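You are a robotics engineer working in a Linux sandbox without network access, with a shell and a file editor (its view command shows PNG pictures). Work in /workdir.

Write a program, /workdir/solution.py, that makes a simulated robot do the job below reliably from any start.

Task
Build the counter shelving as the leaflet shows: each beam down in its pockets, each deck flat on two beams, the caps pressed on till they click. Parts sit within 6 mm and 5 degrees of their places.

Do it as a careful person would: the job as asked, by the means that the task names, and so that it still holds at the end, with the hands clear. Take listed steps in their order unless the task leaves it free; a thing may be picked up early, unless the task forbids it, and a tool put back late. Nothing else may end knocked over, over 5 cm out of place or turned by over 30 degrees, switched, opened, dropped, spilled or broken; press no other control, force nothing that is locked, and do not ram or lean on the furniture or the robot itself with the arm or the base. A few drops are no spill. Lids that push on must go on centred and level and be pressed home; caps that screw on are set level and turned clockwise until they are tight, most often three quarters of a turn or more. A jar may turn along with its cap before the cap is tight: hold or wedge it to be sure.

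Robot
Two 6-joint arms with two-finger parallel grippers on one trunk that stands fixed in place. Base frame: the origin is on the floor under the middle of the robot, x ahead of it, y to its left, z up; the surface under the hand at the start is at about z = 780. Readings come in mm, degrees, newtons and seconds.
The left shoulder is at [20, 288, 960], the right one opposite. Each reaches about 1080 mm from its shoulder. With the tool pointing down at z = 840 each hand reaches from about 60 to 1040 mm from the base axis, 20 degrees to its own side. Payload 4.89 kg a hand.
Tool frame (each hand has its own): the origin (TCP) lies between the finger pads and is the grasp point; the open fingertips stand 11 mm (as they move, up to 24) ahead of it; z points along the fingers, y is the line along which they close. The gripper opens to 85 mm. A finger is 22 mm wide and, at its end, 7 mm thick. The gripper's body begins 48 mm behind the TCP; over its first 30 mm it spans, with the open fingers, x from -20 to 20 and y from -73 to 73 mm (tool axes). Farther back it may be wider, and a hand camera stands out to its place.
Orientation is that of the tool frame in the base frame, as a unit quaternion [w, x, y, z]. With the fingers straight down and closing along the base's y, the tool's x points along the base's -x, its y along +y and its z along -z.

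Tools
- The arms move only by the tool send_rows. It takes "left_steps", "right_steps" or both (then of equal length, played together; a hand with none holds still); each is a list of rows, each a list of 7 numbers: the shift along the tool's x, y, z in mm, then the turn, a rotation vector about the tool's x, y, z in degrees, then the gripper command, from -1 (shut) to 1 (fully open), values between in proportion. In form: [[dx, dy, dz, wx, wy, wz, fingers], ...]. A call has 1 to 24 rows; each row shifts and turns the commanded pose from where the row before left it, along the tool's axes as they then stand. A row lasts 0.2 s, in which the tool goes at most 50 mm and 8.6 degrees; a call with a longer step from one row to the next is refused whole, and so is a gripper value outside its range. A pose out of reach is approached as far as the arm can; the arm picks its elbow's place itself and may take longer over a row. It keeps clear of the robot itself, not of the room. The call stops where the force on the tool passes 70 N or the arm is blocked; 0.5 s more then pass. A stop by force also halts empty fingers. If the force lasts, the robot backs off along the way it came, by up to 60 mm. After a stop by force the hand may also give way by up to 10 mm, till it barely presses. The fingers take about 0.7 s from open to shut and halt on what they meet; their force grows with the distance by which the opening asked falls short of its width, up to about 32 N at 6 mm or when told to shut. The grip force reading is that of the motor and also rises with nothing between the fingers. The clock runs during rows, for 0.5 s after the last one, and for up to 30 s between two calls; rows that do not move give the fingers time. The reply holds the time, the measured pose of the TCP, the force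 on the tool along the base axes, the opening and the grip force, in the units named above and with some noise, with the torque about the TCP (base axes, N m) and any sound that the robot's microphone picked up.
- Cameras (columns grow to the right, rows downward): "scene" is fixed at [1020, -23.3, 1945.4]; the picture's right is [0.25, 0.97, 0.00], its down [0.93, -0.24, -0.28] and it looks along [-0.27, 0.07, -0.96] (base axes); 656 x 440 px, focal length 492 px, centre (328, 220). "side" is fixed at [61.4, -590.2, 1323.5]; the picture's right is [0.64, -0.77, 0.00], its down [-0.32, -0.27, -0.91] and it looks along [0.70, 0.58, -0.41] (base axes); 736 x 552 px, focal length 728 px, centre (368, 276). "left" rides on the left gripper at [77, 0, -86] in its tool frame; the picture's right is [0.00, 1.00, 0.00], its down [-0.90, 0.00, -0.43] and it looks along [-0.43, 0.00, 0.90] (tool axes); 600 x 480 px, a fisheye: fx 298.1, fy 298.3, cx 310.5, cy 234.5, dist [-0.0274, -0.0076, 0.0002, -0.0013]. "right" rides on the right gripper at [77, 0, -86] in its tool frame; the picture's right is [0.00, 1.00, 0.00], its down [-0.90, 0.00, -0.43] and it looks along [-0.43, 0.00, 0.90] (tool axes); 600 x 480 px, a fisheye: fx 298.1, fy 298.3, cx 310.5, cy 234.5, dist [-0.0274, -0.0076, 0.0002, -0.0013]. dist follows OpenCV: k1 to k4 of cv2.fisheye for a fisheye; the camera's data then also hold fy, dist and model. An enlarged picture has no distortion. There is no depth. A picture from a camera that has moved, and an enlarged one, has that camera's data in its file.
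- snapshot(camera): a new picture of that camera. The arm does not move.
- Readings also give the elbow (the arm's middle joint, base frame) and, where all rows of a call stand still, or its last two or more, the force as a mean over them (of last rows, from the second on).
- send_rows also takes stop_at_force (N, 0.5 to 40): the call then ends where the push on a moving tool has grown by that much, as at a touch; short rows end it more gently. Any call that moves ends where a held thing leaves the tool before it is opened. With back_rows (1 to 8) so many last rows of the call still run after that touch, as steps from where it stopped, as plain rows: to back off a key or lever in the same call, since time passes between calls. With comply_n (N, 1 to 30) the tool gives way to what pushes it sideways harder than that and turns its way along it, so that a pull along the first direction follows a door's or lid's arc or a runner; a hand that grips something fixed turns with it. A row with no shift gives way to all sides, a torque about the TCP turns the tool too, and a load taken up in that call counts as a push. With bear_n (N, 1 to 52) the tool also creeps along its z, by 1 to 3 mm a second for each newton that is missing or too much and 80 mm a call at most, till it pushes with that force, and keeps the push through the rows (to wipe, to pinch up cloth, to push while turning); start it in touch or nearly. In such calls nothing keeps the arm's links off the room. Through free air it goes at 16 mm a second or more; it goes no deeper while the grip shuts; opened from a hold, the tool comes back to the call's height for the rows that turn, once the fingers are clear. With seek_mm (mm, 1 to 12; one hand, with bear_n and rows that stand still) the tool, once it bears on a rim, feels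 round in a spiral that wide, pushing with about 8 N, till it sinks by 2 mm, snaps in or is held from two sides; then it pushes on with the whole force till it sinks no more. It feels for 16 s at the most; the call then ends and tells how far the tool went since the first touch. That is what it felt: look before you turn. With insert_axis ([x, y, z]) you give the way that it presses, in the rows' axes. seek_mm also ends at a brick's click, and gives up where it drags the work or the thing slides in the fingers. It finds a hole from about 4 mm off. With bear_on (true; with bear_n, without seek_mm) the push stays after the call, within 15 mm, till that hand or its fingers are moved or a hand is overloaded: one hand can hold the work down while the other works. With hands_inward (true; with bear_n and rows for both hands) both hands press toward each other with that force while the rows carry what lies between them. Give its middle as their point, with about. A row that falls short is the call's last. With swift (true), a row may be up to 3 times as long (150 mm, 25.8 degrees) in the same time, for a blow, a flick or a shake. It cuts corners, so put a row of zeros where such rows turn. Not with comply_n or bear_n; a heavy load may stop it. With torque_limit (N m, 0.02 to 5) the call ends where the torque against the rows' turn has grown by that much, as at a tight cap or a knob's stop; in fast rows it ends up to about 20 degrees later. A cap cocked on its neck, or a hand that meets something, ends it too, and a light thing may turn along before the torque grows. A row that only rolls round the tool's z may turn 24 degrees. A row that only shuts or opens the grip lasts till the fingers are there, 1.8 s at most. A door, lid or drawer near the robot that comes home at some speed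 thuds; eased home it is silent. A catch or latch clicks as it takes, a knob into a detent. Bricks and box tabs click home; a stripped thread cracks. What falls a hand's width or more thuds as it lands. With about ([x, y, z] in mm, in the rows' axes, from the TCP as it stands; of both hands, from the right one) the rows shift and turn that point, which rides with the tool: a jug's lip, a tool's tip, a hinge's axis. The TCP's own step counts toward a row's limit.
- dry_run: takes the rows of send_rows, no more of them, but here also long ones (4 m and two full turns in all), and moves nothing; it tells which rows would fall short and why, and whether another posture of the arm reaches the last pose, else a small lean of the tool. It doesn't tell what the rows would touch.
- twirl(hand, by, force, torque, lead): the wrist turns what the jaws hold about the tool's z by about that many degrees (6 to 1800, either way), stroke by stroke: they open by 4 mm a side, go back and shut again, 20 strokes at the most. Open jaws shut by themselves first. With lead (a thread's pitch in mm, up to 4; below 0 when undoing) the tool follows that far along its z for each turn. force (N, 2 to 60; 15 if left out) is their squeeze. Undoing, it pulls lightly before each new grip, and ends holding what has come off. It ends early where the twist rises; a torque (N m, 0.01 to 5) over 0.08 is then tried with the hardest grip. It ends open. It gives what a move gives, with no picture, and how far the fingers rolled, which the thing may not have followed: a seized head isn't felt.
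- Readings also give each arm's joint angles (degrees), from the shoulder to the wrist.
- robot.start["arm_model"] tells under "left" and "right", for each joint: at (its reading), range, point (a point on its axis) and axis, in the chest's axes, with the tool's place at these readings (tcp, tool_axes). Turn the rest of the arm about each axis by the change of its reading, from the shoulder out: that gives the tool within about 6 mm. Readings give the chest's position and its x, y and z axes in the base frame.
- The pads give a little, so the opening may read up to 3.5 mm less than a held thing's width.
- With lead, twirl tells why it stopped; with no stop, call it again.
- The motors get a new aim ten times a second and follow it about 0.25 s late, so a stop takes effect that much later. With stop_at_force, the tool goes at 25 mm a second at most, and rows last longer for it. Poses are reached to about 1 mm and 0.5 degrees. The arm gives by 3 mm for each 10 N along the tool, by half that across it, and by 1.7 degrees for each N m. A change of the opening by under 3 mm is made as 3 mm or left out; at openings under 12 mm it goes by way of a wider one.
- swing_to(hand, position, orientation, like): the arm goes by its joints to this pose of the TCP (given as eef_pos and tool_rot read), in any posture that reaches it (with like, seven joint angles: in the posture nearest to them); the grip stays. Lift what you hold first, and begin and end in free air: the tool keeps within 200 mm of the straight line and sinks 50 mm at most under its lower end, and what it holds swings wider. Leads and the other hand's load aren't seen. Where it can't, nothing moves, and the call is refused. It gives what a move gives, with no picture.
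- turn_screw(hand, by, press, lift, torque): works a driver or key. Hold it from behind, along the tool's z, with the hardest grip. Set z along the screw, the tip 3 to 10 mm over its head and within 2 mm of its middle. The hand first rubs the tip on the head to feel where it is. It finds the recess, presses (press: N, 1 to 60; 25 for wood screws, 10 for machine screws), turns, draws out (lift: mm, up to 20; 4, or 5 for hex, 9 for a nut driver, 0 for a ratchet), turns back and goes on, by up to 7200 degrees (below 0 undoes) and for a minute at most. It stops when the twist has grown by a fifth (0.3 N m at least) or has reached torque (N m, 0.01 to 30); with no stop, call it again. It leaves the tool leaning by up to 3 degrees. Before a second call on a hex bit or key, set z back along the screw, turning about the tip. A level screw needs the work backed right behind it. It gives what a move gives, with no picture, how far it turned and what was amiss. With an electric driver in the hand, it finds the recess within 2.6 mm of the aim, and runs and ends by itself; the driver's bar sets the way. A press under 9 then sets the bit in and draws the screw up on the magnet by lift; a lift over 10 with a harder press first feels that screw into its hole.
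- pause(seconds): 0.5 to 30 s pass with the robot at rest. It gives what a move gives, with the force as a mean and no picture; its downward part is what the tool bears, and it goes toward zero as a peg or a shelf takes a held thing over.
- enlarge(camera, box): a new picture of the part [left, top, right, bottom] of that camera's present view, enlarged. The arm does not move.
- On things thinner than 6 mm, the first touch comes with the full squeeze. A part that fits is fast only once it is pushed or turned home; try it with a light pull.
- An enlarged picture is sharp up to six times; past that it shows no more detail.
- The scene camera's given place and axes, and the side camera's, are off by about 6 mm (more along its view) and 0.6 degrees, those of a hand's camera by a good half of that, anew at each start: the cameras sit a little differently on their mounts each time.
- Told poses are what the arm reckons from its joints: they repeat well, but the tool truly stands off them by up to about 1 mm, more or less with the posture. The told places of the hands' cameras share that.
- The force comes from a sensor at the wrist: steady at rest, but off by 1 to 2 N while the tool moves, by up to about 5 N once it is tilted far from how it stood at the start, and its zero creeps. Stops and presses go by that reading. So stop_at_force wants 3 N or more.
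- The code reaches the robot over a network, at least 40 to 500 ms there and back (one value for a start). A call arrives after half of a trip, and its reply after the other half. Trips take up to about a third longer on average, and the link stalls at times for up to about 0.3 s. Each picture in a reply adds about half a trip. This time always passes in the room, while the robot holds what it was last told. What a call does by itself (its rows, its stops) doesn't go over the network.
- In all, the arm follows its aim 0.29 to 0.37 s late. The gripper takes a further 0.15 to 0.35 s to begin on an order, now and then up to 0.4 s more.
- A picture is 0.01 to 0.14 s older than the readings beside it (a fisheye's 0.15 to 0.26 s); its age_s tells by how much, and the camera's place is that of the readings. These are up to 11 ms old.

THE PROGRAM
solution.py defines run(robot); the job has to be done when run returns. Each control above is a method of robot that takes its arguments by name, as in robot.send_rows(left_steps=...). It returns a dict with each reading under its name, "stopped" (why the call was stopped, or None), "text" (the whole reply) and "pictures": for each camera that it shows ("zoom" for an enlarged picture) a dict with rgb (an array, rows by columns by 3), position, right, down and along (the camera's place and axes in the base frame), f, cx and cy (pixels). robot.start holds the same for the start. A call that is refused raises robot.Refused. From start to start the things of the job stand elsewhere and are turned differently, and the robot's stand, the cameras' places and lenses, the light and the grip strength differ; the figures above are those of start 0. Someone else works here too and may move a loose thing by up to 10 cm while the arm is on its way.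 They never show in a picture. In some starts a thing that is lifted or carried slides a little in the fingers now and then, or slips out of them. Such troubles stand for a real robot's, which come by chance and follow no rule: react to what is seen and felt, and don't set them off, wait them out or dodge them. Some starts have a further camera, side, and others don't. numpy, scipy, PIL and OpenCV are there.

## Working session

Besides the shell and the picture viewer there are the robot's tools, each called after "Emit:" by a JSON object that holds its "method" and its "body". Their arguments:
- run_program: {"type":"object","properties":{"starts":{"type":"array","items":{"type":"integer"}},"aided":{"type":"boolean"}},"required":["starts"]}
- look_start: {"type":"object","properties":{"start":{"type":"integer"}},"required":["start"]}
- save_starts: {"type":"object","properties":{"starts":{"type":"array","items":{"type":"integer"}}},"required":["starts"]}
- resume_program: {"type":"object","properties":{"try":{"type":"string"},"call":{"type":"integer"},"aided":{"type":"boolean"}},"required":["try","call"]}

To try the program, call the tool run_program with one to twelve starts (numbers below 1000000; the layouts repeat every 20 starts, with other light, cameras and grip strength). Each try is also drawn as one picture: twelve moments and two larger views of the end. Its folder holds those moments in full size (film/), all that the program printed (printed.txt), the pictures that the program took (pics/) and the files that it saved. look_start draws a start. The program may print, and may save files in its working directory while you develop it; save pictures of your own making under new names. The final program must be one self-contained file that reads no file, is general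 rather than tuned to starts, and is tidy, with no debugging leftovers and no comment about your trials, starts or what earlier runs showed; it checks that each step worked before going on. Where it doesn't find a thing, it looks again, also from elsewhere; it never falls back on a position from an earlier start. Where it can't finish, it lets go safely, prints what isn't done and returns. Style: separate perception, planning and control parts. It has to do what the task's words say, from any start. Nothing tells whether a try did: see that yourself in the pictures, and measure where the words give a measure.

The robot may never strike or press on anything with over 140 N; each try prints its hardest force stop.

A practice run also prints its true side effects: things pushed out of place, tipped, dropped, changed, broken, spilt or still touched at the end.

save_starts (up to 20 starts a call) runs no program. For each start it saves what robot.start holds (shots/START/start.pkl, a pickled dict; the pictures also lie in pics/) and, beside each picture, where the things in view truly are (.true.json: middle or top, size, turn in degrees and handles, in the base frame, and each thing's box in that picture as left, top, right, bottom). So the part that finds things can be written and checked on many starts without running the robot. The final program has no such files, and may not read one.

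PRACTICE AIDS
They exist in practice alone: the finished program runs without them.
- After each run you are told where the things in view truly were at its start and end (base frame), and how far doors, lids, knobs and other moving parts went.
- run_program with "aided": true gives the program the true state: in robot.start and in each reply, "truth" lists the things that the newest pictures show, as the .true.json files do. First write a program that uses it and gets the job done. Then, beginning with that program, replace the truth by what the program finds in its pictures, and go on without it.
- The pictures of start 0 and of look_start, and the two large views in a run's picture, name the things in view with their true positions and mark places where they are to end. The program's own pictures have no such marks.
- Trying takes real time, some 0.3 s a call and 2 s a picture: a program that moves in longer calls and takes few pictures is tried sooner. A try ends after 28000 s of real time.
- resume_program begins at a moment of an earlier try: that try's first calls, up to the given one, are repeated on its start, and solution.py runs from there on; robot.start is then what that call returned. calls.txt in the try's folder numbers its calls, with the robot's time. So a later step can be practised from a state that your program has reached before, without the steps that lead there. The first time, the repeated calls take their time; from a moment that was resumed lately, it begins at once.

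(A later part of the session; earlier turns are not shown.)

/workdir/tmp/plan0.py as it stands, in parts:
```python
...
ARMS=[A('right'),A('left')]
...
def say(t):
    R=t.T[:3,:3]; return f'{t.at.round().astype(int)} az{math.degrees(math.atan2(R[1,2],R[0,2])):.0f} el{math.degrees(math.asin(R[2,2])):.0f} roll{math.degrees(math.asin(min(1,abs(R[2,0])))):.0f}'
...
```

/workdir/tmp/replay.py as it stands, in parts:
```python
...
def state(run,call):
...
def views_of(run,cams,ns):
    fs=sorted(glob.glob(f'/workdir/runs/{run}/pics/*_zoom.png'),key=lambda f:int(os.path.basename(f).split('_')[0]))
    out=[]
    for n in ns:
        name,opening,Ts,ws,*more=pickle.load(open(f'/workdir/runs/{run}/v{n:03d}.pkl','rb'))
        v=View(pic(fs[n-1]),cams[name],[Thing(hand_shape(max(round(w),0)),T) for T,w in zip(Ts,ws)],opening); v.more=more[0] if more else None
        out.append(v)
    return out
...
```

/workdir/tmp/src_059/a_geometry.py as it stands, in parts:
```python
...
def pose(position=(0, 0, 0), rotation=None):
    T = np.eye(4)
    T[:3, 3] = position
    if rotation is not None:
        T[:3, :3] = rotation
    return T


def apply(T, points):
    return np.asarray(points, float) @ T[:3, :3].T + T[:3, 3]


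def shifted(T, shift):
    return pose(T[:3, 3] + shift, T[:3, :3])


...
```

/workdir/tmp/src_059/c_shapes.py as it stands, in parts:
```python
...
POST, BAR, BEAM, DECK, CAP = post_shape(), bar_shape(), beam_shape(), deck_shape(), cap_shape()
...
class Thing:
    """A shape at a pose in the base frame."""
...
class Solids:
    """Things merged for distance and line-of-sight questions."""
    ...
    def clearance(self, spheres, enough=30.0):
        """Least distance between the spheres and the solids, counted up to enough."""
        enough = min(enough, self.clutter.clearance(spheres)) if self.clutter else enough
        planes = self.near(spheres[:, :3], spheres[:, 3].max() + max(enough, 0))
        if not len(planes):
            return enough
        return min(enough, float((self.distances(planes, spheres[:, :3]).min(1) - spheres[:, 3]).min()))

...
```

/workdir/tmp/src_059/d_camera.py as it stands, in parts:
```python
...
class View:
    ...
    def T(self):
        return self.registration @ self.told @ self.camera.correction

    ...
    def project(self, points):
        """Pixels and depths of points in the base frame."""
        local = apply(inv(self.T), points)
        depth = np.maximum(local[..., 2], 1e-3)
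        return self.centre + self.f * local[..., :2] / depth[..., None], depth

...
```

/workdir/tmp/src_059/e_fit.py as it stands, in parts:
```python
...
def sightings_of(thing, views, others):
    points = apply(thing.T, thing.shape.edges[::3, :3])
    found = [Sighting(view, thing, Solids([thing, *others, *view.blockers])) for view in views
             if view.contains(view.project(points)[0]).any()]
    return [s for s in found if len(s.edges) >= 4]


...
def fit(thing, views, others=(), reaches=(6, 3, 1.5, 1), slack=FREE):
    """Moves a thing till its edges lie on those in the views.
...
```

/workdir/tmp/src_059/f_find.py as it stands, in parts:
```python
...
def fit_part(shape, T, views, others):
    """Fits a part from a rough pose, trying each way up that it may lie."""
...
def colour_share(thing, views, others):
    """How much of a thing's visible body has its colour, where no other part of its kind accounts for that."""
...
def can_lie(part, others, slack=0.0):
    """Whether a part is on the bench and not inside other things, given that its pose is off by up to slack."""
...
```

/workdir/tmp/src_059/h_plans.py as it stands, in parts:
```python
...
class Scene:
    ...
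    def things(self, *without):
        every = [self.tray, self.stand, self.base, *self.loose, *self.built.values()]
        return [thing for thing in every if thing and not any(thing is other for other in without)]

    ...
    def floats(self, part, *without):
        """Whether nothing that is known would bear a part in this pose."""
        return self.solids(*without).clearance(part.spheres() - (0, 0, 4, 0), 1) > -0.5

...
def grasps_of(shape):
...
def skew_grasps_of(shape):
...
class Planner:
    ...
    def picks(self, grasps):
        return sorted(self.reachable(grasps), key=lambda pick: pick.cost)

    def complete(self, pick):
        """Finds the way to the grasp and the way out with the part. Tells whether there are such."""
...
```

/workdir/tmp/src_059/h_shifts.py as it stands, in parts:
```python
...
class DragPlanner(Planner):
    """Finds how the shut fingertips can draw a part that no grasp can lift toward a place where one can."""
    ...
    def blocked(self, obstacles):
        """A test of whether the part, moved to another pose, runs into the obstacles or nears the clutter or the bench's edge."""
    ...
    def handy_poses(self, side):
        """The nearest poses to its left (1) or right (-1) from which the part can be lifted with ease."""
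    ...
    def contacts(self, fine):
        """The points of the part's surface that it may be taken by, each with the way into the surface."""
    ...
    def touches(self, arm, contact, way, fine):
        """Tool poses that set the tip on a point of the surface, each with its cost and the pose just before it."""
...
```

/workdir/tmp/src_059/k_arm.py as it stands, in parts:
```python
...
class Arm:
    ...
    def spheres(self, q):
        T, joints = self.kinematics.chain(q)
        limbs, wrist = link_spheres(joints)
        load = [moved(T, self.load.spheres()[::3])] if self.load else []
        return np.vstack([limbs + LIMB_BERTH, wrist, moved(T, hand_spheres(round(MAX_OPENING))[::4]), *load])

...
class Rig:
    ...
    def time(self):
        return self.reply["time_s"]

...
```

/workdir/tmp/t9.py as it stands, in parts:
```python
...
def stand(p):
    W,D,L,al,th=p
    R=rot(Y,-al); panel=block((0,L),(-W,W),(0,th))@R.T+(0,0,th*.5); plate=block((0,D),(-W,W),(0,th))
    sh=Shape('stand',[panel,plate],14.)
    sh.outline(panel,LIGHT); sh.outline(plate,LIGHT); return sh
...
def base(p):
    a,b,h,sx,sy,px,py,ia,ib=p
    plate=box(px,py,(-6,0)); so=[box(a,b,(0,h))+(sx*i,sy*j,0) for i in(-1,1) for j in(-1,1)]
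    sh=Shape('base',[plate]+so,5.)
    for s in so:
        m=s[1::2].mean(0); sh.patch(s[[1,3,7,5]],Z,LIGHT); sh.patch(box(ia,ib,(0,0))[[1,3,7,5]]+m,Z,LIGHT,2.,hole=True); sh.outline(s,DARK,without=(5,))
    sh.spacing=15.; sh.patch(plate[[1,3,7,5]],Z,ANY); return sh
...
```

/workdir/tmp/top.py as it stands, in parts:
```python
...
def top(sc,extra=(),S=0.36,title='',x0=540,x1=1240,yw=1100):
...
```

```bash
cd /workdir; cat tmp/u14.py | head -60; cat tmp/top.py; cat tmp/plan0.py; grep -n "def draw\|def overlay\|def show\|^def " tmp/lib.py tmp/data.py | head -30; for r in runs/*_start{117,137,177,197,237}; do [ -f $r/log.txt ] && echo $r $(grep -c "MOVE Drag" $r/log.txt) $(grep -m1 "built 4" $r/log.txt | cut -c1-60); done
```

```text
from replay import *
def show(a):
    run,call=a
    sc,cams=state(run,call)
    part=[p for p in sc.loose if p.shape is POST][0]; out=f'{run} {call} {vec(part.T)}\n'
    for it in range(5):
        t0=time.time(); m=next_move(sc,ARMS,[part]) or (DragPlanner(sc,part,ARMS).drag(True) or DragPlanner(sc,part,ARMS).sidestep() or [0,None])[1]
        if not isinstance(m,Drag): out+=f'   {type(m).__name__}\n'; break
        st=Solids([Thing(GUSSETS,sc.stand.T)]); rise=max(TABLE_Z-part.corners()[:,2].min(),0)*Z
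        out+=f'   {m.arm.side} {m.pressed} {m.tools[0][:3,3]} {m.tools[-1][:3,3]} -> {vec(m.end)} {time.time()-t0:.0f}s gaps {[round(st.clearance(moved(shifted(blend(part.T,m.end,t),rise),POST.spheres)),1) for t in np.linspace(0,1,len(m.tools))]}\n'
        part.T=m.end; sc.drag_goals[part]=m.goals
    return out
from multiprocessing import Pool
for o in Pool(2).imap(show,[('058_start239',229),('051_start219',205),('046_start199',152)]): print(o,flush=True)
from plan0 import *
COL={'hand':(0,0,0),'post':(40,40,40),'beam':(160,140,0),'deck':(90,160,160),'cap':(0,90,255),'base':(170,130,130),'tray':(190,205,190),'stand':(255,120,200)}
def top(sc,extra=(),S=0.36,title='',x0=540,x1=1240,yw=1100):
    yc=sc.tray.at[1]; im=np.full((int((x1-x0)*S),int(yw*S),3),245,np.uint8)
    def px(P): P=np.atleast_2d(P); return (np.c_[(yc+yw/2-P[:,1])*S,(x1-P[:,0])*S]*16).round().astype(np.int32)
    occ=np.argwhere(sc.clutter.distance[:,:,:6].min(2)<=0)*8+Clutter.LOW[:2]
    for p in px(occ)//16: cv2.rectangle(im,tuple(p-1),tuple(p+1),(190,190,220),-1)
    for t in [sc.tray,sc.base]+sorted(sc.loose+list(sc.built.values()),key=lambda t:t.at[2])+[sc.stand]+list(extra):
        for n,s in enumerate(t.shape.solids):
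            h=cv2.convexHull(px(apply(t.T,s))); c=COL[t.shape.kind]
            if t.shape is STAND: cv2.polylines(im,[h],True,c if n<2 else (255,0,0),1,cv2.LINE_AA,4)
            elif any(t is e for e in extra): cv2.polylines(im,[h],True,(0,0,255),1,cv2.LINE_AA,4)
            else: cv2.fillConvexPoly(im,h,c if t.shape is not TRAY or n<3 else (90,150,210),cv2.LINE_AA,4)
        if t.shape is POST: cv2.circle(im,tuple(px(apply(t.T,(0,0,-118)))[0]),40,(0,220,0),-1,cv2.LINE_AA,4)
    for y in(-420,420): cv2.circle(im,tuple(px([60,y,0])[0]),int(923*S*16),(0,170,0),1,cv2.LINE_AA,4)
    cv2.putText(im,title,(3,14),0,.5,(0,0,255),1); cv2.rectangle(im,(0,0),(im.shape[1]-1,im.shape[0]-1),(0,0,0),1)
    return im,px
def grid(ims,cols):
    ims=list(ims)+[np.zeros_like(ims[0])]*(-len(ims)%cols)
    return np.vstack([np.hstack(ims[i:i+cols]) for i in range(0,len(ims),cols)])
if __name__=='__main__':
    cv2.imwrite('m1.png',grid([top(scene_of(k),title=str(k))[0] for k in KS if k!=14],4))
from data import *
from t13 import SH
START=pickle.load(open('/workdir/shots/0/start.pkl','rb'))
class A:
    def __init__(s,side):
        s.side=side; s.kinematics=Kinematics(side,START); s.shoulder=s.kinematics.base*s.kinematics.flip
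    def parked(s):
        T=pose((400,-450*s.kinematics.flip[1],1150),np.diag([-1.,1,-1])); q=next(q for q in s.kinematics.inverse(T) if q[4]>14)
        limbs,wrist=link_spheres(s.kinematics.chain(q)[1])
        return np.vstack([limbs+LIMB_BERTH,wrist,moved(T,hand_spheres(85))[::4]])
ARMS=[A('right'),A('left')]
ARMS[0].parked_other,ARMS[1].parked_other=ARMS[1].parked(),ARMS[0].parked()
def scene_of(k):
    f=f'cal/c{k}.pkl'
    W=[Thing(SH[a],T,s) for a,T,s in pickle.load(open(f'cal/w{k}.pkl','rb'))]
    W=[t for t in W if t.at[0]>560]
    if not os.path.exists(f):
        views,truth,cams=load(k); learn_table_tone(views); pickle.dump((Clutter(views,W,W[1]),truth),open(f,'wb'))
    sc=Scene(W[1],W[0],W[2]); sc.loose=W[3:]; sc.clutter,truth=pickle.load(open(f,'rb'))
    for x in truth:
        if 'ving post' in x['name'] and min(np.linalg.norm(t.at-x['centre']) for t in sc.loose)>20:
            sc.loose.append(Thing(POST,pose(x['centre'],rot(Z,x['yaw']+90)@LYING_POST)))
    sc.clutter.taken=sc.clutter.distance<0; sc.clutter.leave_out(sc.things())
    return sc
def say(t):
    R=t.T[:3,:3]; return f'{t.at.round().astype(int)} az{math.degrees(math.atan2(R[1,2],R[0,2])):.0f} el{math.degrees(math.asin(R[2,2])):.0f} roll{math.degrees(math.asin(min(1,abs(R[2,0])))):.0f}'
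def job(k):
    sc=scene_of(k); msg=f'== {k} stand pitch {turn_of(sc.stand.T[:3,:3])[1]:.0f} y{sc.stand.at[1]:.0f}\n'; slots=leaflet()[0]
    while slots:
        opts=[]; t0=time.time()
        for p in [t for t in sc.loose if t.shape is POST]:
            pl=Planner(sc,p); d=pl.direct(pl.picks(ARMS,grasps_of(POST)),slots)
            if d: opts.append(d)
        if not opts: break
        pick,pc=min(opts,key=lambda d:d[0].cost+d[1].cost); g=pick.grasp
        msg+=f'  {say(pick.part)} {pick.arm.side} w{g.width} z{g.spot[2]:.0f} tilt{math.degrees(math.asin(-g.T[2,2])):.0f} -> {pc.slot} cost {pick.cost:.0f}+{pc.cost:.0f} lifts{len(pick.lifts)} {time.time()-t0:.0f}s\n'
        sc.loose.remove(pick.part); slots.remove(pc.slot); sc.built[pc.slot]=Thing(POST,pc.poses[-1])
    for p in [t for t in sc.loose if t.shape is POST]:
        t0=time.time(); pl=Planner(sc,p); a=pl.picks(ARMS,grasps_of(POST)); b=pl.picks(ARMS,skew_grasps_of(POST))
        msg+=f'  LEFT {say(p)} picks {len(a)} ok {sum(pl.complete(x) for x in a[:8])} skew {len(b)} ok {sum(pl.complete(x) for x in b[:8])} {time.time()-t0:.0f}s\n'
    return msg
if __name__=='__main__':
    from multiprocessing import Pool
    cv2.setNumThreads(1); t0=time.time(); print([len(grasps_of(s)) for s in(POST,BEAM,DECK,CAP)],len(skew_grasps_of(POST)),time.time()-t0)
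    for m in Pool(2).imap(job,[int(a) for a in sys.argv[1:]] or [k for k in KS if k!=14]): print(m,end='',flush=True)
tmp/lib.py:20:def unit(v):
tmp/lib.py:25:def rot(axis, degrees):
tmp/lib.py:29:def rot_vec(degrees):
tmp/lib.py:33:def turn_of(matrix):
tmp/lib.py:38:def angle_between(a, b):
tmp/lib.py:42:def pose(position=(0, 0, 0), rotation=None):
tmp/lib.py:50:def apply(T, points):
tmp/lib.py:54:def shifted(T, shift):
tmp/lib.py:58:def axes_zy(z, y):
tmp/lib.py:65:def blend(A, B, t):
tmp/lib.py:70:def gap(A, B):
tmp/lib.py:155:def block(x, y, z):
tmp/lib.py:159:def box(half_x, half_y, z):
tmp/lib.py:163:def padded(points, margin):
tmp/lib.py:167:def tapered(half_low, half_high, z):
tmp/lib.py:174:def planes_of(corners):
tmp/lib.py:184:def fill(corners, radius):
tmp/lib.py:236:def post_shape():
tmp/lib.py:256:def glossy_post_shape(post):
tmp/lib.py:264:def bar_shape():
tmp/lib.py:271:def beam_shape():
tmp/lib.py:284:def deck_shape():
tmp/lib.py:297:def cap_shape():
tmp/lib.py:308:def base_shape():
tmp/lib.py:323:def tray_shape():
tmp/lib.py:345:def stand_shape():
tmp/lib.py:365:def fingertip(opening):
tmp/lib.py:370:def hand_blocks(opening):
tmp/lib.py:387:def hand_spheres(opening):
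tmp/lib.py:393:def hand_shape(opening):
runs/029_start117 2
runs/030_start137 6 c384 p114 t948 CHECKPOINT built 4 real 1176 cpu 197 MB 664
runs/045_start177 4 c409 p130 t1017 CHECKPOINT built 4 real 1459 cpu 231 MB 655
runs/046_start197 17 c661 p177 t1880 CHECKPOINT built 4 real 3181 cpu 774 MB 671
runs/059_start237 31 c1024 p287 t2728 CHECKPOINT built 4 real 3605 cpu 898 MB 653
```

```bash
cd /workdir; sed -n 260,411p src/f_find.py; cat tmp/lib.sh; cat tmp/ed.py
```

```text
    """Tells which of a cap's six faces is its top, and which way its long side lies."""
    clear = [view for view in views if view.contains(view.project(cap.corners())[0]).all()
             and not Solids([*others, *view.blockers]).hide(view.eye, cap.at[None] + 6 * Z).any()]
    tops = [rot(X, roll) for roll in (0, 90, 180, 270)] + [rot(Y, pitch) for pitch in (90, 270)]
    tries = [fit(Thing(CAP, cap.T @ pose(rotation=top @ rot(Z, turn))), views, others, (5, 3, 1.5, 1)) for top in tops for turn in (0, 90)]
    return max(tries, key=lambda tried: tried.score + 0.04 * (tried.T[2, 2] > 0.8)
               + 8 * sum(cap_marks(tried, view) for view in clear) / max(len(clear), 2))


def colour_share(thing, views, others):
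    """How much of a thing's visible body has its colour, where no other part of its kind accounts for that."""
    body = thing.shape.spheres[thing.shape.coloured, :3]
    points, shares = apply(thing.T, body[::1 + len(body) // 40]), []
    alike = Solids([other for other in others if other.shape is thing.shape])
    for view in views:
        uv = view.project(points)[0]
        shown = view.contains(uv)
        if shown.any():
            shown &= ~Solids([*others, *view.blockers]).hide(view.eye, points) & np.isinf(alike.entry(view.eye, points - view.eye, -3))
            colour = sample(colour_map(view, thing.shape.kind), uv)[shown]
            shares.extend(np.clip(2 * colour, 0.5, 1) if grazes(view, thing) else colour)
    return float(np.sum(shares) / (len(shares) + 2))


def can_lie(part, others, slack=0.0):
    """Whether a part is on the bench and not inside other things, given that its pose is off by up to slack."""
    if part.at[0] > FARTHEST or part.corners()[:, 2].min() < TABLE_Z - 9 - slack:
        return False
    if any(other.shape is TRAY and apply(inv(other.T), part.at)[0] < BENCH_EDGE - 8 - slack for other in others):
        return False
    spheres = part.spheres()
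    return np.mean(Solids(others).gaps(spheres) < -0.5 * spheres[:, 3] - 1 - slack) <= 0.3


def merit(part, views, others):
    """Rates a fitted part by its edges and colour; zero where it can't lie."""
    if part.support < 20 or not can_lie(part, others):
        return 0.0
    return part.score * min(1.0, colour_share(part, views, others) + 0.25)


def dark_ends(view, known):
    """Yields the places on the table, clearest first, where a view from low down shows a patch like a post's end."""
    spots = view.on_level(grid_of((0, 0), view.size - 1, (4, 4)).reshape(-1, 2), TABLE_Z)
    spots = spots[np.abs(np.linalg.norm(spots - view.eye, axis=1) - 300) < 220]
    ahead = (spots - view.eye) * (1, 1, 0)
    ahead /= np.linalg.norm(ahead, axis=1, keepdims=True)
    lightness = np.log(view.blurred(1.5).mean(2))

    def light(sides, aheads, ups):
        return np.mean([sample(lightness, view.project(spots + a * np.cross(Z, ahead) + b * ahead + c * Z)[0])
                        for a, b, c in itertools.product(sides, aheads, ups)], 0)

    around = [light((-7, 0, 7), (-5, -10), [0]), light((-7, 0, 7), [0], (15.5, 17)), np.maximum(*(light([a], [0], (3, 7, 11)) for a in (-13, 13)))]
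    scores = np.min(around, 0) - light((-7, 0, 7), [0], (2, 7, 12)) if len(spots) else np.zeros(0)
    spots = spots[np.argsort(-scores)][:np.count_nonzero(scores > 0.1)]
    spots = spots[~Solids([*known, *view.blockers]).hide(view.eye, spots + 7 * Z)]
    while len(spots):
        yield spots[0]
        spots = spots[np.linalg.norm(spots - spots[0], axis=1) > 30]


def low_posts(views, known):
    """The best fits of a post that lies flat on the table and shows one end to a view from low down."""
    views, guesses, flat = [view for view in views if view.eye[2] < TABLE_Z + 130], [], np.array([30.0, 0.7, 30.0, 0.3, 20.0, 0.7])
    for view in views:
        for end in itertools.islice(dark_ends(view, known), 3):
            bearing = math.degrees(math.atan2(*(end - view.eye)[1::-1]))
            guesses += [Thing(POST, pose(end + 7 * Z, R) @ pose(POST_LENGTH / 2 * Z, rot(Y, flip)))
                        for R in turns(bearing - 63, bearing + 63, 7, LYING_POST) for flip in (0, 180)]
    tries = [fit(guess, views, known, (6, 4, 2), flat) for guess in guesses if can_lie(guess, known, 3.0)]
    return [fit(tried, views, known, (4, 3, 1.5, 1), flat) for tried in sorted(tries, key=lambda tried: -merit(tried, views, known))[:8]]


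LEAST_MERIT, SURE_MERIT = 0.36, 0.55


def find_parts(shape, views, known, wanted, low=BENCH[0], high=BENCH[1] + 63 * Z):
    """Up to wanted parts of a shape that aren't among the known things, best first."""
    hiders = [thing for thing in known if thing.shape is STAND or thing.at[2] > TABLE_Z + 80]
    places = part_places(shape, views, hiders, low, np.minimum(high, (FARTHEST + 100, 1e4, 1e4)))
    found, doubtful = [], []
    places = (T for T in itertools.islice(places, 80) if can_lie(Thing(shape, T), known + found, 6.0))
    for T in itertools.islice(places, 2 * wanted + (20 if shape is DECK else 5)):
        part = fit_part(shape, T, views, known + found)
        part.merit = merit(part, views, known + found)
        (found if part.merit > SURE_MERIT else doubtful).append(part)
        if len(found) == wanted:
            return found
    doubtful += low_posts(views, known + found) if shape is POST else []
    while doubtful and len(found) < wanted:
        part = max(doubtful, key=lambda part: merit(part, views, known + found))
        doubtful.remove(part)
        tries = [part, fit_part(shape, part.T, views, known + found)]
        part.merit, part.T = max(((merit(tried, views, known + found), tried.T) for tried in tries), key=lambda pair: pair[0])
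        if part.merit < LEAST_MERIT:
            break
        found.append(part)
    return found


class Clutter:
    """Everything else on the bench, as the space that no view shows to be empty."""

    STEP, LOW, HIGH = 8.0, np.array([480.0, -900.0, TABLE_Z + 8]), np.array([1400.0, 900.0, TABLE_Z + 360])

    def __init__(self, views, known, tray):
        cells = grid_of(self.LOW, self.HIGH, [self.STEP] * 3).astype(np.float32)
        empty, full = np.zeros((2, *cells.shape[:3]), np.int8)
        for view in views:
            uv, depth = view.project(cells)
            inside = view.contains(uv) & (depth > 40)
            column, row = uv[inside].round().astype(int).T
            pixels = grid_of((0, 0), view.size - 1, (1, 1)).transpose(1, 0, 2)
            ground = apply(inv(tray.T), view.on_level(pixels.reshape(-1, 2), TABLE_Z))[:, 0].reshape(pixels.shape[:2])
            limit = view.depths(known)
            bare = (cv2.blur(colour_map(view, "table"), (5, 5)) > 0.6) | (ground < BENCH_EDGE + 10) | (limit < 1e4)
            limit[cv2.dilate(view.covered(view.blockers), np.ones((13, 13), np.uint8)) > 0] = 0
            seen = depth[inside] < limit[row, column]
            empty[inside] += seen & bare[row, column]
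            full[inside] += seen & ~bare[row, column]
            view.layers.clear()
        local = apply(inv(tray.T), cells)
        beyond = (cells[..., 0] > FARTHEST) | (np.abs(local[..., 1]) > 700) & (local[..., 0] > BENCH_EDGE)
        taken = np.where(empty + full > 0, full > 2 * empty, beyond) & ((local[..., 0] > 280) | (np.abs(local[..., 1]) > 445))
        taken &= np.cumsum(empty > 1 + full, axis=2) < 2
        self.taken = ndimage.binary_opening(taken, np.ones((2, 2, 2))) & (local[..., 0] > BENCH_EDGE)
        self.leave_out(known)

    def leave_out(self, things):
        """Clears what these things account for: the space in the stand, and the low patches that parts and their shadows leave."""
        index = np.argwhere(self.taken[:int((FARTHEST - self.LOW[0]) / self.STEP)])
        cells = self.LOW + index * self.STEP
        for stand in (thing for thing in things if thing.shape is STAND):
            planes = spatial.ConvexHull(np.vstack([stand.corners(), stand.corners() * (1, 1, 0)])).equations
            self.taken[tuple(index[(cells @ planes[:, :3].T + planes[:, 3]).max(1) < self.STEP].T)] = False
        parts, labels = Solids([thing for thing in things if thing.shape.kind in COLOURS]), ndimage.label(self.taken)[0]
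        for label, patch in enumerate(ndimage.find_objects(labels), 1):
            cells = self.LOW + (np.argwhere(labels[patch] == label) + [axis.start for axis in patch]) * self.STEP
            low, cells = cells[:, 2].max() < TABLE_Z + 45, cells[::1 + len(cells) // 100]
            if low and np.mean(parts.gaps(np.c_[cells, np.zeros(len(cells))]) < 25) > 0.5:
                self.taken[labels == label] = False
        self.distance = (ndimage.distance_transform_edt(~self.taken) * self.STEP - self.STEP / 2).astype(np.float32)

    def gaps(self, spheres):
        index = (spheres[:, :3] - self.LOW) / self.STEP
        cell = np.clip(index.round().astype(int), 0, np.array(self.distance.shape) - 1)
        outside = np.linalg.norm(index - cell, axis=1) * self.STEP
        return np.hypot(self.distance[tuple(cell.T)], np.maximum(outside - self.STEP, 0)) - spheres[:, 3]

    def clearance(self, spheres):
        return float(self.gaps(spheres).min())
#!/bin/bash
# builds tmp/lib.py (all sources) for offline tests without touching solution.py
cd /workdir; cat src/*.py tmp/dev.py > tmp/lib.$$.tmp; echo 'def log(*a): VERBOSE and print("   ",*[_fmt(x) for x in a])
VERBOSE=[]' >> tmp/lib.$$.tmp; mv tmp/lib.$$.tmp tmp/lib.py
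def sub(f,a,b):
    f='/workdir/src/'+f; s=open(f).read(); assert s.count(a)==1,(f,a,s.count(a)); open(f,'w').write(s.replace(a,b))
```

```bash
cd /workdir/tmp; export OMP_NUM_THREADS=1; ./lib.sh; cat > x1.py <<'E'
from replay import *
from top import top,grid
run='059_start230'
sc,cams=state(run,151)
views=views_of(run,cams,[56,57])
for p in sc.loose:
    if p.shape is POST: print(vec(p.T))
part=min((p for p in sc.loose if p.shape is POST),key=lambda p:math.dist(p.at,(797,-367,822)))
others=sc.things(part)
def rep(n,t): print(n,vec(t.T),'score %.2f sup %.0f col %.2f canlie %s floats %s'%(t.score,t.support,colour_share(t,views,others),can_lie(t,others),sc.floats(t,part)))
a=fit(part,views,others,(3,1.5,1),np.full(6,2.0)); rep('tight',a)
b=fit(part,views,others); rep('free',b)
c=fit_part(POST,part.T,views,others); rep('fit_part',c)
for s in (-75,75): d=fit(Thing(POST,b.T@pose(s*Z)),views,others); rep(s,d)
e=fit(Thing(POST,fit(Thing(POST,b.T@pose(-75*Z)),views,others).T@pose(75*Z)),views,others); rep('back',e)
ims=[]
for v in views:
    im=cv2.cvtColor(v.rgb,cv2.COLOR_RGB2BGR).copy()
    for t,col in ((b,(0,255,0)),(e,(0,0,255))):
        for s in sightings_of(t,[v],others):
            for u in v.project(apply(t.T,s.edges[:,:3]))[0]: cv2.circle(im,tuple(u.round().astype(int)),1,col,-1)
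    ims.append(cv2.resize(im,(700,700)))
cv2.imwrite('m.png',np.hstack(ims))
E
python3 x1.py
```

```text
[ 986.67 -265.7   790.07   52.84  -87.39  -86.8 ]
[ 796.73 -367.17  822.19  -92.29  -20.18   19.52]
[ 927.03 -103.02  804.77  -40.47  -81.53  -42.66]
[ 776.79 -452.6   821.31   43.81   67.17   61.42]
tight [ 795.48 -367.91  822.26  -91.66  -19.91   19.66] score 0.24 sup 76 col 0.76 canlie True floats False
free [ 794.12 -368.84  821.84  -92.56  -17.51   22.67] score 0.30 sup 94 col 0.77 canlie True floats False
fit_part [ 810.21 -402.63  822.06   80.94   19.65   19.43] score 0.33 sup 88 col 0.83 canlie True floats False
-75 [ 828.35 -435.16  827.18  -89.1   -28.75   18.99] score 0.59 sup 151 col 0.70 canlie True floats False
75 [ 760.04 -302.26  817.4   -95.56   -7.77   32.13] score 0.22 sup 59 col 0.62 canlie True floats False
back [ 790.62 -370.3   822.9   -88.78  -29.21   18.48] score 0.76 sup 238 col 0.79 canlie True floats False
```

View /workdir/tmp/m.png

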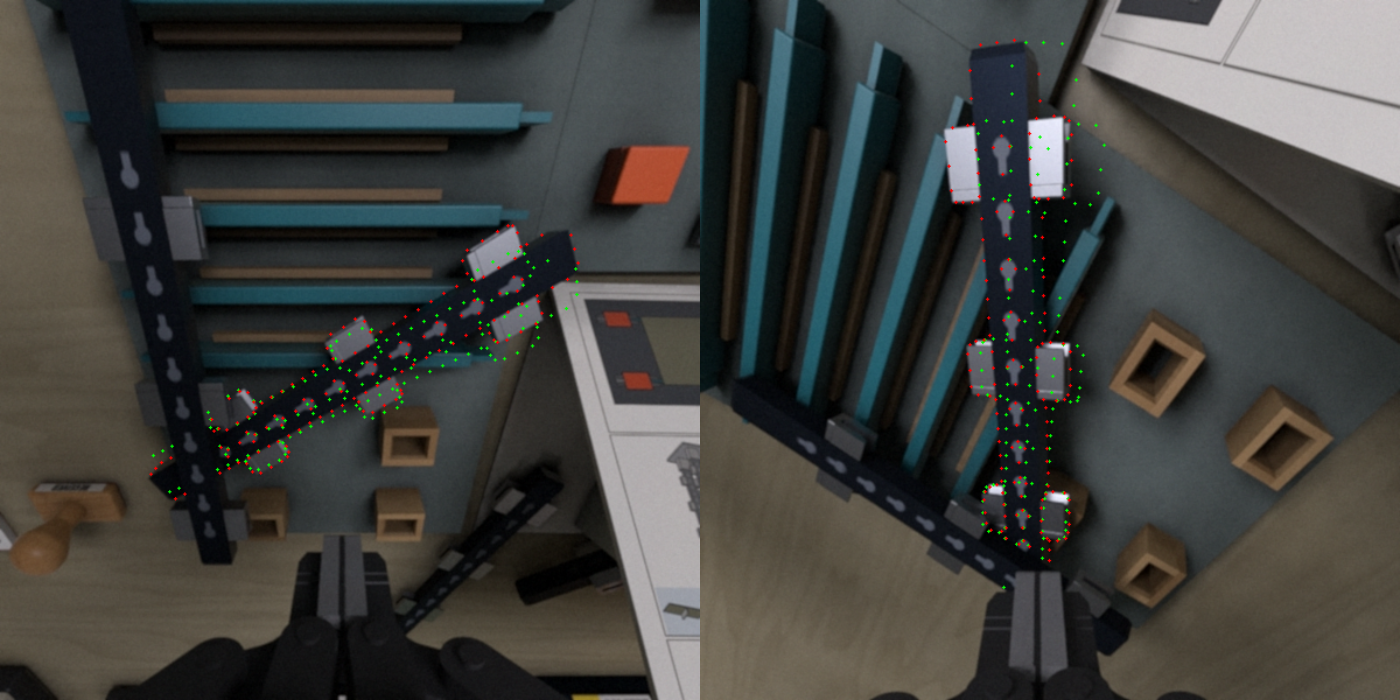

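```bash
cd /workdir; for f in runs/0{4,5}*/log.txt; do grep -nE "descend [0-9]+ False" $f | while IFS=: read n rest; do echo "$f $(head -$n $f | grep INSERT | tail -1 | cut -d' ' -f5-9) | $(echo $rest | cut -c1-60) | $(tail -n +$n $f | grep -m1 -E 'then' | awk '{print $NF}') | $(tail -n +$n $f | grep -m1 -E 'SEATED|TROUBLE' | cut -d' ' -f4- | cut -c1-90)"; done; done; echo; grep -B2 -A2 "shelving isn't" runs/0{4,5}*/log.txt | grep -E "shelving|fixtures" | cut -c1-170
```

```text
runs/040_start105/log.txt front right post 11.3 | c314 p47 t813 descend 20 False [-0.22 -0.82 0.33] [-3.40 0.8 |  | SEATED front right post 0.85 163.4 [-0.09 0.24 -0.48 -0.15 -0.00 0.12]
runs/041_start120/log.txt front left post 9.83 | c158 p59 t384 descend 20 False [-0.86 -0.21 0.14] [-3.10 -1. |  | SEATED front left post 0.85 171.6 [0.13 -0.19 -0.11 -0.01 0.09 0.06]
runs/044_start168/log.txt front left post 1.86 | c128 p49 t302 descend 20 False [-0.87 -0.27 0.99] [-2.80 1.9 |  | SEATED front left post 0.83 202.5 [0.15 -0.18 0.43 -0.05 0.02 0.14]
runs/045_start177/log.txt rear left cap 0.00 | c787 p280 t1774 descend 6 False [0.31 0.46 13.2] [0.30 -0.10 | 13.2 | TROUBLE the rear left cap doesn't go in
runs/045_start177/log.txt rear left cap 0.00 | c796 p285 t1784 descend 6 False [0.11 -0.37 14.8] [-0.10 -0. | 15.1 | TROUBLE the rear left cap doesn't go in
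runs/045_start177/log.txt rear left cap 0.00 | c809 p293 t1796 descend 6 False [-0.41 -0.48 13.5] [0.00 0.1 | 14.1 | TROUBLE the rear left cap doesn't go in
runs/045_start177/log.txt rear left cap 0.00 | c843 p310 t1845 descend 6 False [0.51 1.81 53.5] [2.10 -0.40 | 53.5 | TROUBLE the rear left cap doesn't go in
runs/045_start177/log.txt rear left cap 0.00 | c859 p321 t1860 descend 6 False [0.56 1.96 53.6] [2.10 -0.50 | 53.6 | TROUBLE the rear left cap doesn't go in
runs/045_start177/log.txt rear left cap 0.00 | c875 p332 t1875 descend 6 False [0.47 2.48 54.6] [2.00 -0.50 | 56.4 | TROUBLE the rear left cap doesn't go in
runs/045_start177/log.txt rear left cap 0.00 | c917 p346 t1962 descend 6 False [-0.16 0.63 5.36] [0.00 -0.4 | 4.97 | SEATED rear left cap 0.77 57.7 [0.03 -0.34 0.89 0.03 -0.03 0.06]
runs/045_start177/log.txt rear left cap 0.00 | c930 p354 t1975 descend 6 False [0.14 0.10 9.23] [0.00 -0.20 | 9.23 | SEATED rear left cap 0.77 57.7 [0.03 -0.34 0.89 0.03 -0.03 0.06]
runs/045_start177/log.txt rear left cap 0.00 | c939 p359 t1984 descend 6 False [0.58 -0.06 1.03] [0.00 -0.3 |  | SEATED rear left cap 0.77 57.7 [0.03 -0.34 0.89 0.03 -0.03 0.06]
runs/045_start178/log.txt rear left cap 0.00 | c597 p238 t1368 descend 6 False [-0.71 -0.41 40.5] [-0.30 -0 | 41.0 | TROUBLE the rear left cap doesn't go in
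runs/045_start178/log.txt rear left cap 0.00 | c613 p249 t1382 descend 6 False [-0.71 -0.53 40.6] [-0.20 -0 | 41.1 | TROUBLE the rear left cap doesn't go in
runs/045_start178/log.txt rear left cap 0.00 | c629 p260 t1397 descend 6 False [-0.72 -0.45 40.7] [-0.30 -0 | 41.0 | TROUBLE the rear left cap doesn't go in
runs/045_start178/log.txt rear left cap 0.00 | c651 p270 t1438 descend 6 False [-0.66 0.05 20.8] [0.00 -0.6 | 21.4 | TROUBLE the rear left cap doesn't go in
runs/045_start178/log.txt rear left cap 0.00 | c660 p275 t1450 descend 6 False [-0.75 0.11 14.6] [-0.20 -0. | 14.7 | TROUBLE the rear left cap doesn't go in
runs/045_start178/log.txt rear left cap 0.00 | c669 p280 t1462 descend 6 False [-0.78 0.14 24.1] [0.30 -0.5 | 24.8 | TROUBLE the rear left cap doesn't go in
runs/045_start179/log.txt front right post 0.00 | c386 p129 t998 descend 6 False [0.08 -0.11 -6.37] [2.90 1.10 | -6.93 | TROUBLE the front right post doesn't go in
runs/045_start179/log.txt front right post 0.00 | c395 p134 t1011 descend 6 False [0.18 -0.21 -7.35] [3.00 1.0 | -7.67 | TROUBLE the front right post doesn't go in
runs/045_start179/log.txt front right post 0.00 | c404 p139 t1024 descend 6 False [0.62 -0.90 -6.73] [4.00 1.4 | -6.44 | TROUBLE the front right post doesn't go in
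runs/045_start179/log.txt front right post 25.0 | c424 p146 t1061 descend 6 False [-0.69 -0.33 -7.57] [3.40 1. | -7.73 | TROUBLE the front right post doesn't go in
runs/045_start179/log.txt front right post 25.0 | c433 p151 t1074 descend 6 False [0.45 -0.16 -6.99] [2.80 1.6 | -6.71 | TROUBLE the front right post doesn't go in
runs/045_start179/log.txt front right post 25.0 | c442 p156 t1087 descend 6 False [0.10 -0.07 -6.96] [3.60 1.1 | -7.13 | TROUBLE the front right post doesn't go in
runs/046_start180/log.txt front left post 10.1 | c164 p66 t339 descend 20 False [-1.26 -0.33 0.06] [-1.40 -2. |  | SEATED front left post 0.82 170.3 [0.18 -0.35 0.19 0.03 0.07 0.17]
runs/059_start230/log.txt rear left post 0.00 | c178 p66 t429 descend 6 False [-0.27 0.30 -6.55] [-1.70 -0.3 | -4.61 | SEATED rear left post 0.18 24.9 [0.10 0.34 -4.30 -0.08 1.11 -0.02]

runs/044_start162/log.txt-c151 p65 t312 shelving 0.35 44.5 [0.54 0.07 0.00 -0.00 0.00 0.19]
runs/044_start162/log.txt:c151 p65 t312 TROUBLE the shelving isn't where it was
runs/044_start162/log.txt-c169 p73 t344 fixtures [-0.26 -1.16 0.03 -0.00 0.00 -0.03] [0.49 -1.80 1.94 -0.00 0.00 0.15]
runs/045_start177/log.txt-c55 p22 t142 shelving 0.32 16.5 [-0.28 0.54 -0.11 0.00 -0.00 -0.00]
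runs/045_start177/log.txt:c55 p22 t142 TROUBLE the shelving isn't where it was
runs/045_start177/log.txt-c72 p30 t174 fixtures [0.09 0.07 0.31 -0.00 0.00 0.00] [0.04 0.66 1.36 -0.00 0.00 -0.05]
runs/045_start177/log.txt-c77 p32 t189 shelving 0.24 11.1 [-0.06 -0.08 -0.04 -0.00 -0.00 -0.00]
runs/045_start177/log.txt:c77 p32 t189 TROUBLE the shelving isn't where it was
runs/045_start177/log.txt-c94 p40 t221 fixtures [-0.04 0.13 0.34 0.00 0.00 -0.00] [-0.06 -0.41 -0.15 -0.00 0.00 0.08]
runs/046_start180/log.txt-c55 p22 t132 shelving 0.35 24.1 [-1.31 0.64 -0.25 0.01 -0.00 0.04]
runs/046_start180/log.txt-c55 p22 t132 shelving 0.47 85.4 [0.30 0.73 0.05 0.02 0.00 -0.04]
runs/046_start180/log.txt:c55 p22 t132 TROUBLE the shelving isn't where it was
runs/046_start180/log.txt-c73 p30 t163 fixtures [-0.20 0.00 0.15 -0.00 -0.00 -0.04] [0.00 -0.49 -0.70 -0.00 -0.00 -0.01]
runs/046_start198/log.txt-c55 p22 t138 shelving 0.31 22.9 [-0.90 0.64 -0.09 -0.00 -0.00 0.16]
runs/046_start198/log.txt-c55 p22 t138 shelving 0.43 77.5 [-2.03 0.14 0.89 -0.04 0.02 -0.07]
runs/046_start198/log.txt:c55 p22 t138 TROUBLE the shelving isn't where it was
runs/046_start198/log.txt-c72 p30 t170 fixtures [-0.08 3.07 1.64 -0.00 0.00 0.02] [-0.12 1.39 1.58 -0.00 0.00 -0.04]
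runs/051_start219/log.txt-c714 p278 t1620 shelving 0.30 186.6 [-0.75 0.59 -0.37 0.03 -0.04 1.27]
runs/051_start219/log.txt-c714 p278 t1620 shelving 0.31 235.8 [-1.18 1.94 -0.19 -0.11 -0.09 0.66]
runs/051_start219/log.txt:c714 p278 t1620 TROUBLE the shelving isn't where it was
runs/051_start219/log.txt-c726 p284 t1642 fixtures [-0.69 -0.90 -0.03 -0.00 0.00 0.15] [-4.02 0.13 -1.73 -0.00 0.00 -0.37]
runs/059_start230/log.txt-c82 p31 t206 shelving 0.26 19.5 [-1.31 1.00 -0.20 0.00 0.00 0.18]
runs/059_start230/log.txt-c82 p31 t206 shelving 0.41 80.4 [-0.38 0.54 0.09 0.01 0.00 -0.04]
runs/059_start230/log.txt:c82 p31 t206 TROUBLE the shelving isn't where it was
runs/059_start230/log.txt-c98 p38 t238 fixtures [0.79 -0.39 -0.51 0.00 0.00 0.17] [0.05 -0.59 -1.14 0.00 -0.00 0.10]
runs/059_start230/log.txt-c104 p40 t252 shelving 0.34 41.1 [-0.89 1.14 -0.13 -0.00 -0.01 0.15]
runs/059_start230/log.txt-c104 p40 t252 shelving 0.41 74.5 [-0.81 0.38 0.57 -0.02 -0.01 -0.20]
runs/059_start230/log.txt:c104 p40 t252 TROUBLE the shelving isn't where it was
runs/059_start230/log.txt-c120 p47 t284 fixtures [-0.46 -0.14 -0.66 0.00 -0.00 -0.03] [-0.15 -0.02 0.06 0.00 -0.00 -0.09]
```

```bash
cd /workdir/tmp; export OMP_NUM_THREADS=1; cat > x2.py <<'E'
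from replay import *
from top import top,grid
run='059_start230'
sc,cams=state(run,644)
part=[p for p in sc.loose if p.shape is POST][0]
print(vec(part.T), say(part), 'stand',vec(sc.stand.T),'base',vec(sc.base.T))
pl=DragPlanner(sc,part,ARMS)
for n,t in (('stand',sc.stand),('base',sc.base),('tray',sc.tray)): print(n,Solids([t]).clearance(part.spheres()))
print('picks',len(pl.picks(grasps_of(POST))),len(pl.picks(skew_grasps_of(POST))))
for p in pl.picks(grasps_of(POST))[:8]+pl.picks(skew_grasps_of(POST))[:8]: print(p.arm.side,p.grasp.spot,p.cost,pl.complete(p),p.back)
t0=time.time(); print('goals',[len(pl.handy_poses(s)) for s in (1,-1)],time.time()-t0)
for c,w in pl.contacts(False): print(c.round(),w.round(1),[len(list(pl.touches(a,c,w,False))) for a in ARMS])
bl=pl.blocked(pl.fixed); print([(d,bl(shifted(part.T,d*Y))) for d in range(-200,300,20)])
cv2.imwrite('m.png',top(sc,S=1.0,x1=1050)[0])
E
python3 x2.py
```

```text
[735.79  69.66 799.53  87.76  22.34 -23.08] [736  70 800] az-90 el0 roll29 stand [752.91 -40.64 783.59  -0.03   0.32  -1.31] base [658.48 -49.06 797.09   0.12   0.01   0.32]
stand 0.6162489615738878
base 0.88645172443045
tray 1.00803278170961
picks 0 0
goals [0, 0] 1.275190830230713
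[737. 182. 807.] [-0. -0. -1.] [20, 234]
[736. 165. 807.] [-0. -0. -1.] [15, 227]
[736. 145. 807.] [-0. -0. -1.] [16, 183]
[736. 120. 807.] [-0. -0. -1.] [8, 125]
[736.  95. 807.] [-0. -0. -1.] [0, 78]
[736.  70. 808.] [-0. -0. -1.] [1, 20]
[736.  45. 808.] [-0. -0. -1.] [5, 1]
[735.  20. 808.] [-0. -0. -1.] [32, 7]
[735.  -5. 808.] [-0. -0. -1.] [73, 18]
[735. -25. 808.] [-0. -0. -1.] [79, 31]
[735. -42. 808.] [-0. -0. -1.] [81, 26]
[725. 183. 799.] [ 1. -0. -0.] [39, 203]
[748. 183. 799.] [-1.  0.  0.] [2, 85]
[737. 195. 799.] [-0. -1.  0.] [15, 207]
[725. 145. 799.] [ 1. -0. -0.] [35, 167]
[748. 145. 799.] [-1.  0.  0.] [0, 0]
[725. 108. 799.] [ 1. -0. -0.] [11, 103]
[748. 108. 799.] [-1.  0.  0.] [0, 0]
[724.  70. 800.] [ 1. -0. -0.] [0, 0]
[747.  70. 800.] [-1.  0.  0.] [0, 0]
[724.  32. 800.] [ 1. -0. -0.] [0, 0]
[747.  32. 800.] [-1.  0.  0.] [0, 0]
[724.  -5. 800.] [ 1. -0. -0.] [7, 2]
[747.  -5. 800.] [-1.  0.  0.] [0, 0]
[724. -43. 800.] [ 1. -0. -0.] [17, 12]
[746. -43. 800.] [-1.  0.  0.] [0, 0]
[735. -55. 800.] [ 0.  1. -0.] [47, 15]
[(-200, np.False_), (-180, np.False_), (-160, np.False_), (-140, np.False_), (-120, np.False_), (-100, np.False_), (-80, np.False_), (-60, np.False_), (-40, np.False_), (-20, np.False_), (0, np.False_), (20, np.False_), (40, np.False_), (60, np.False_), (80, np.False_), (100, np.False_), (120, np.False_), (140, np.False_), (160, np.False_), (180, np.False_), (200, np.False_), (220, np.False_), (240, np.False_), (260, np.False_), (280, np.False_)]
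```

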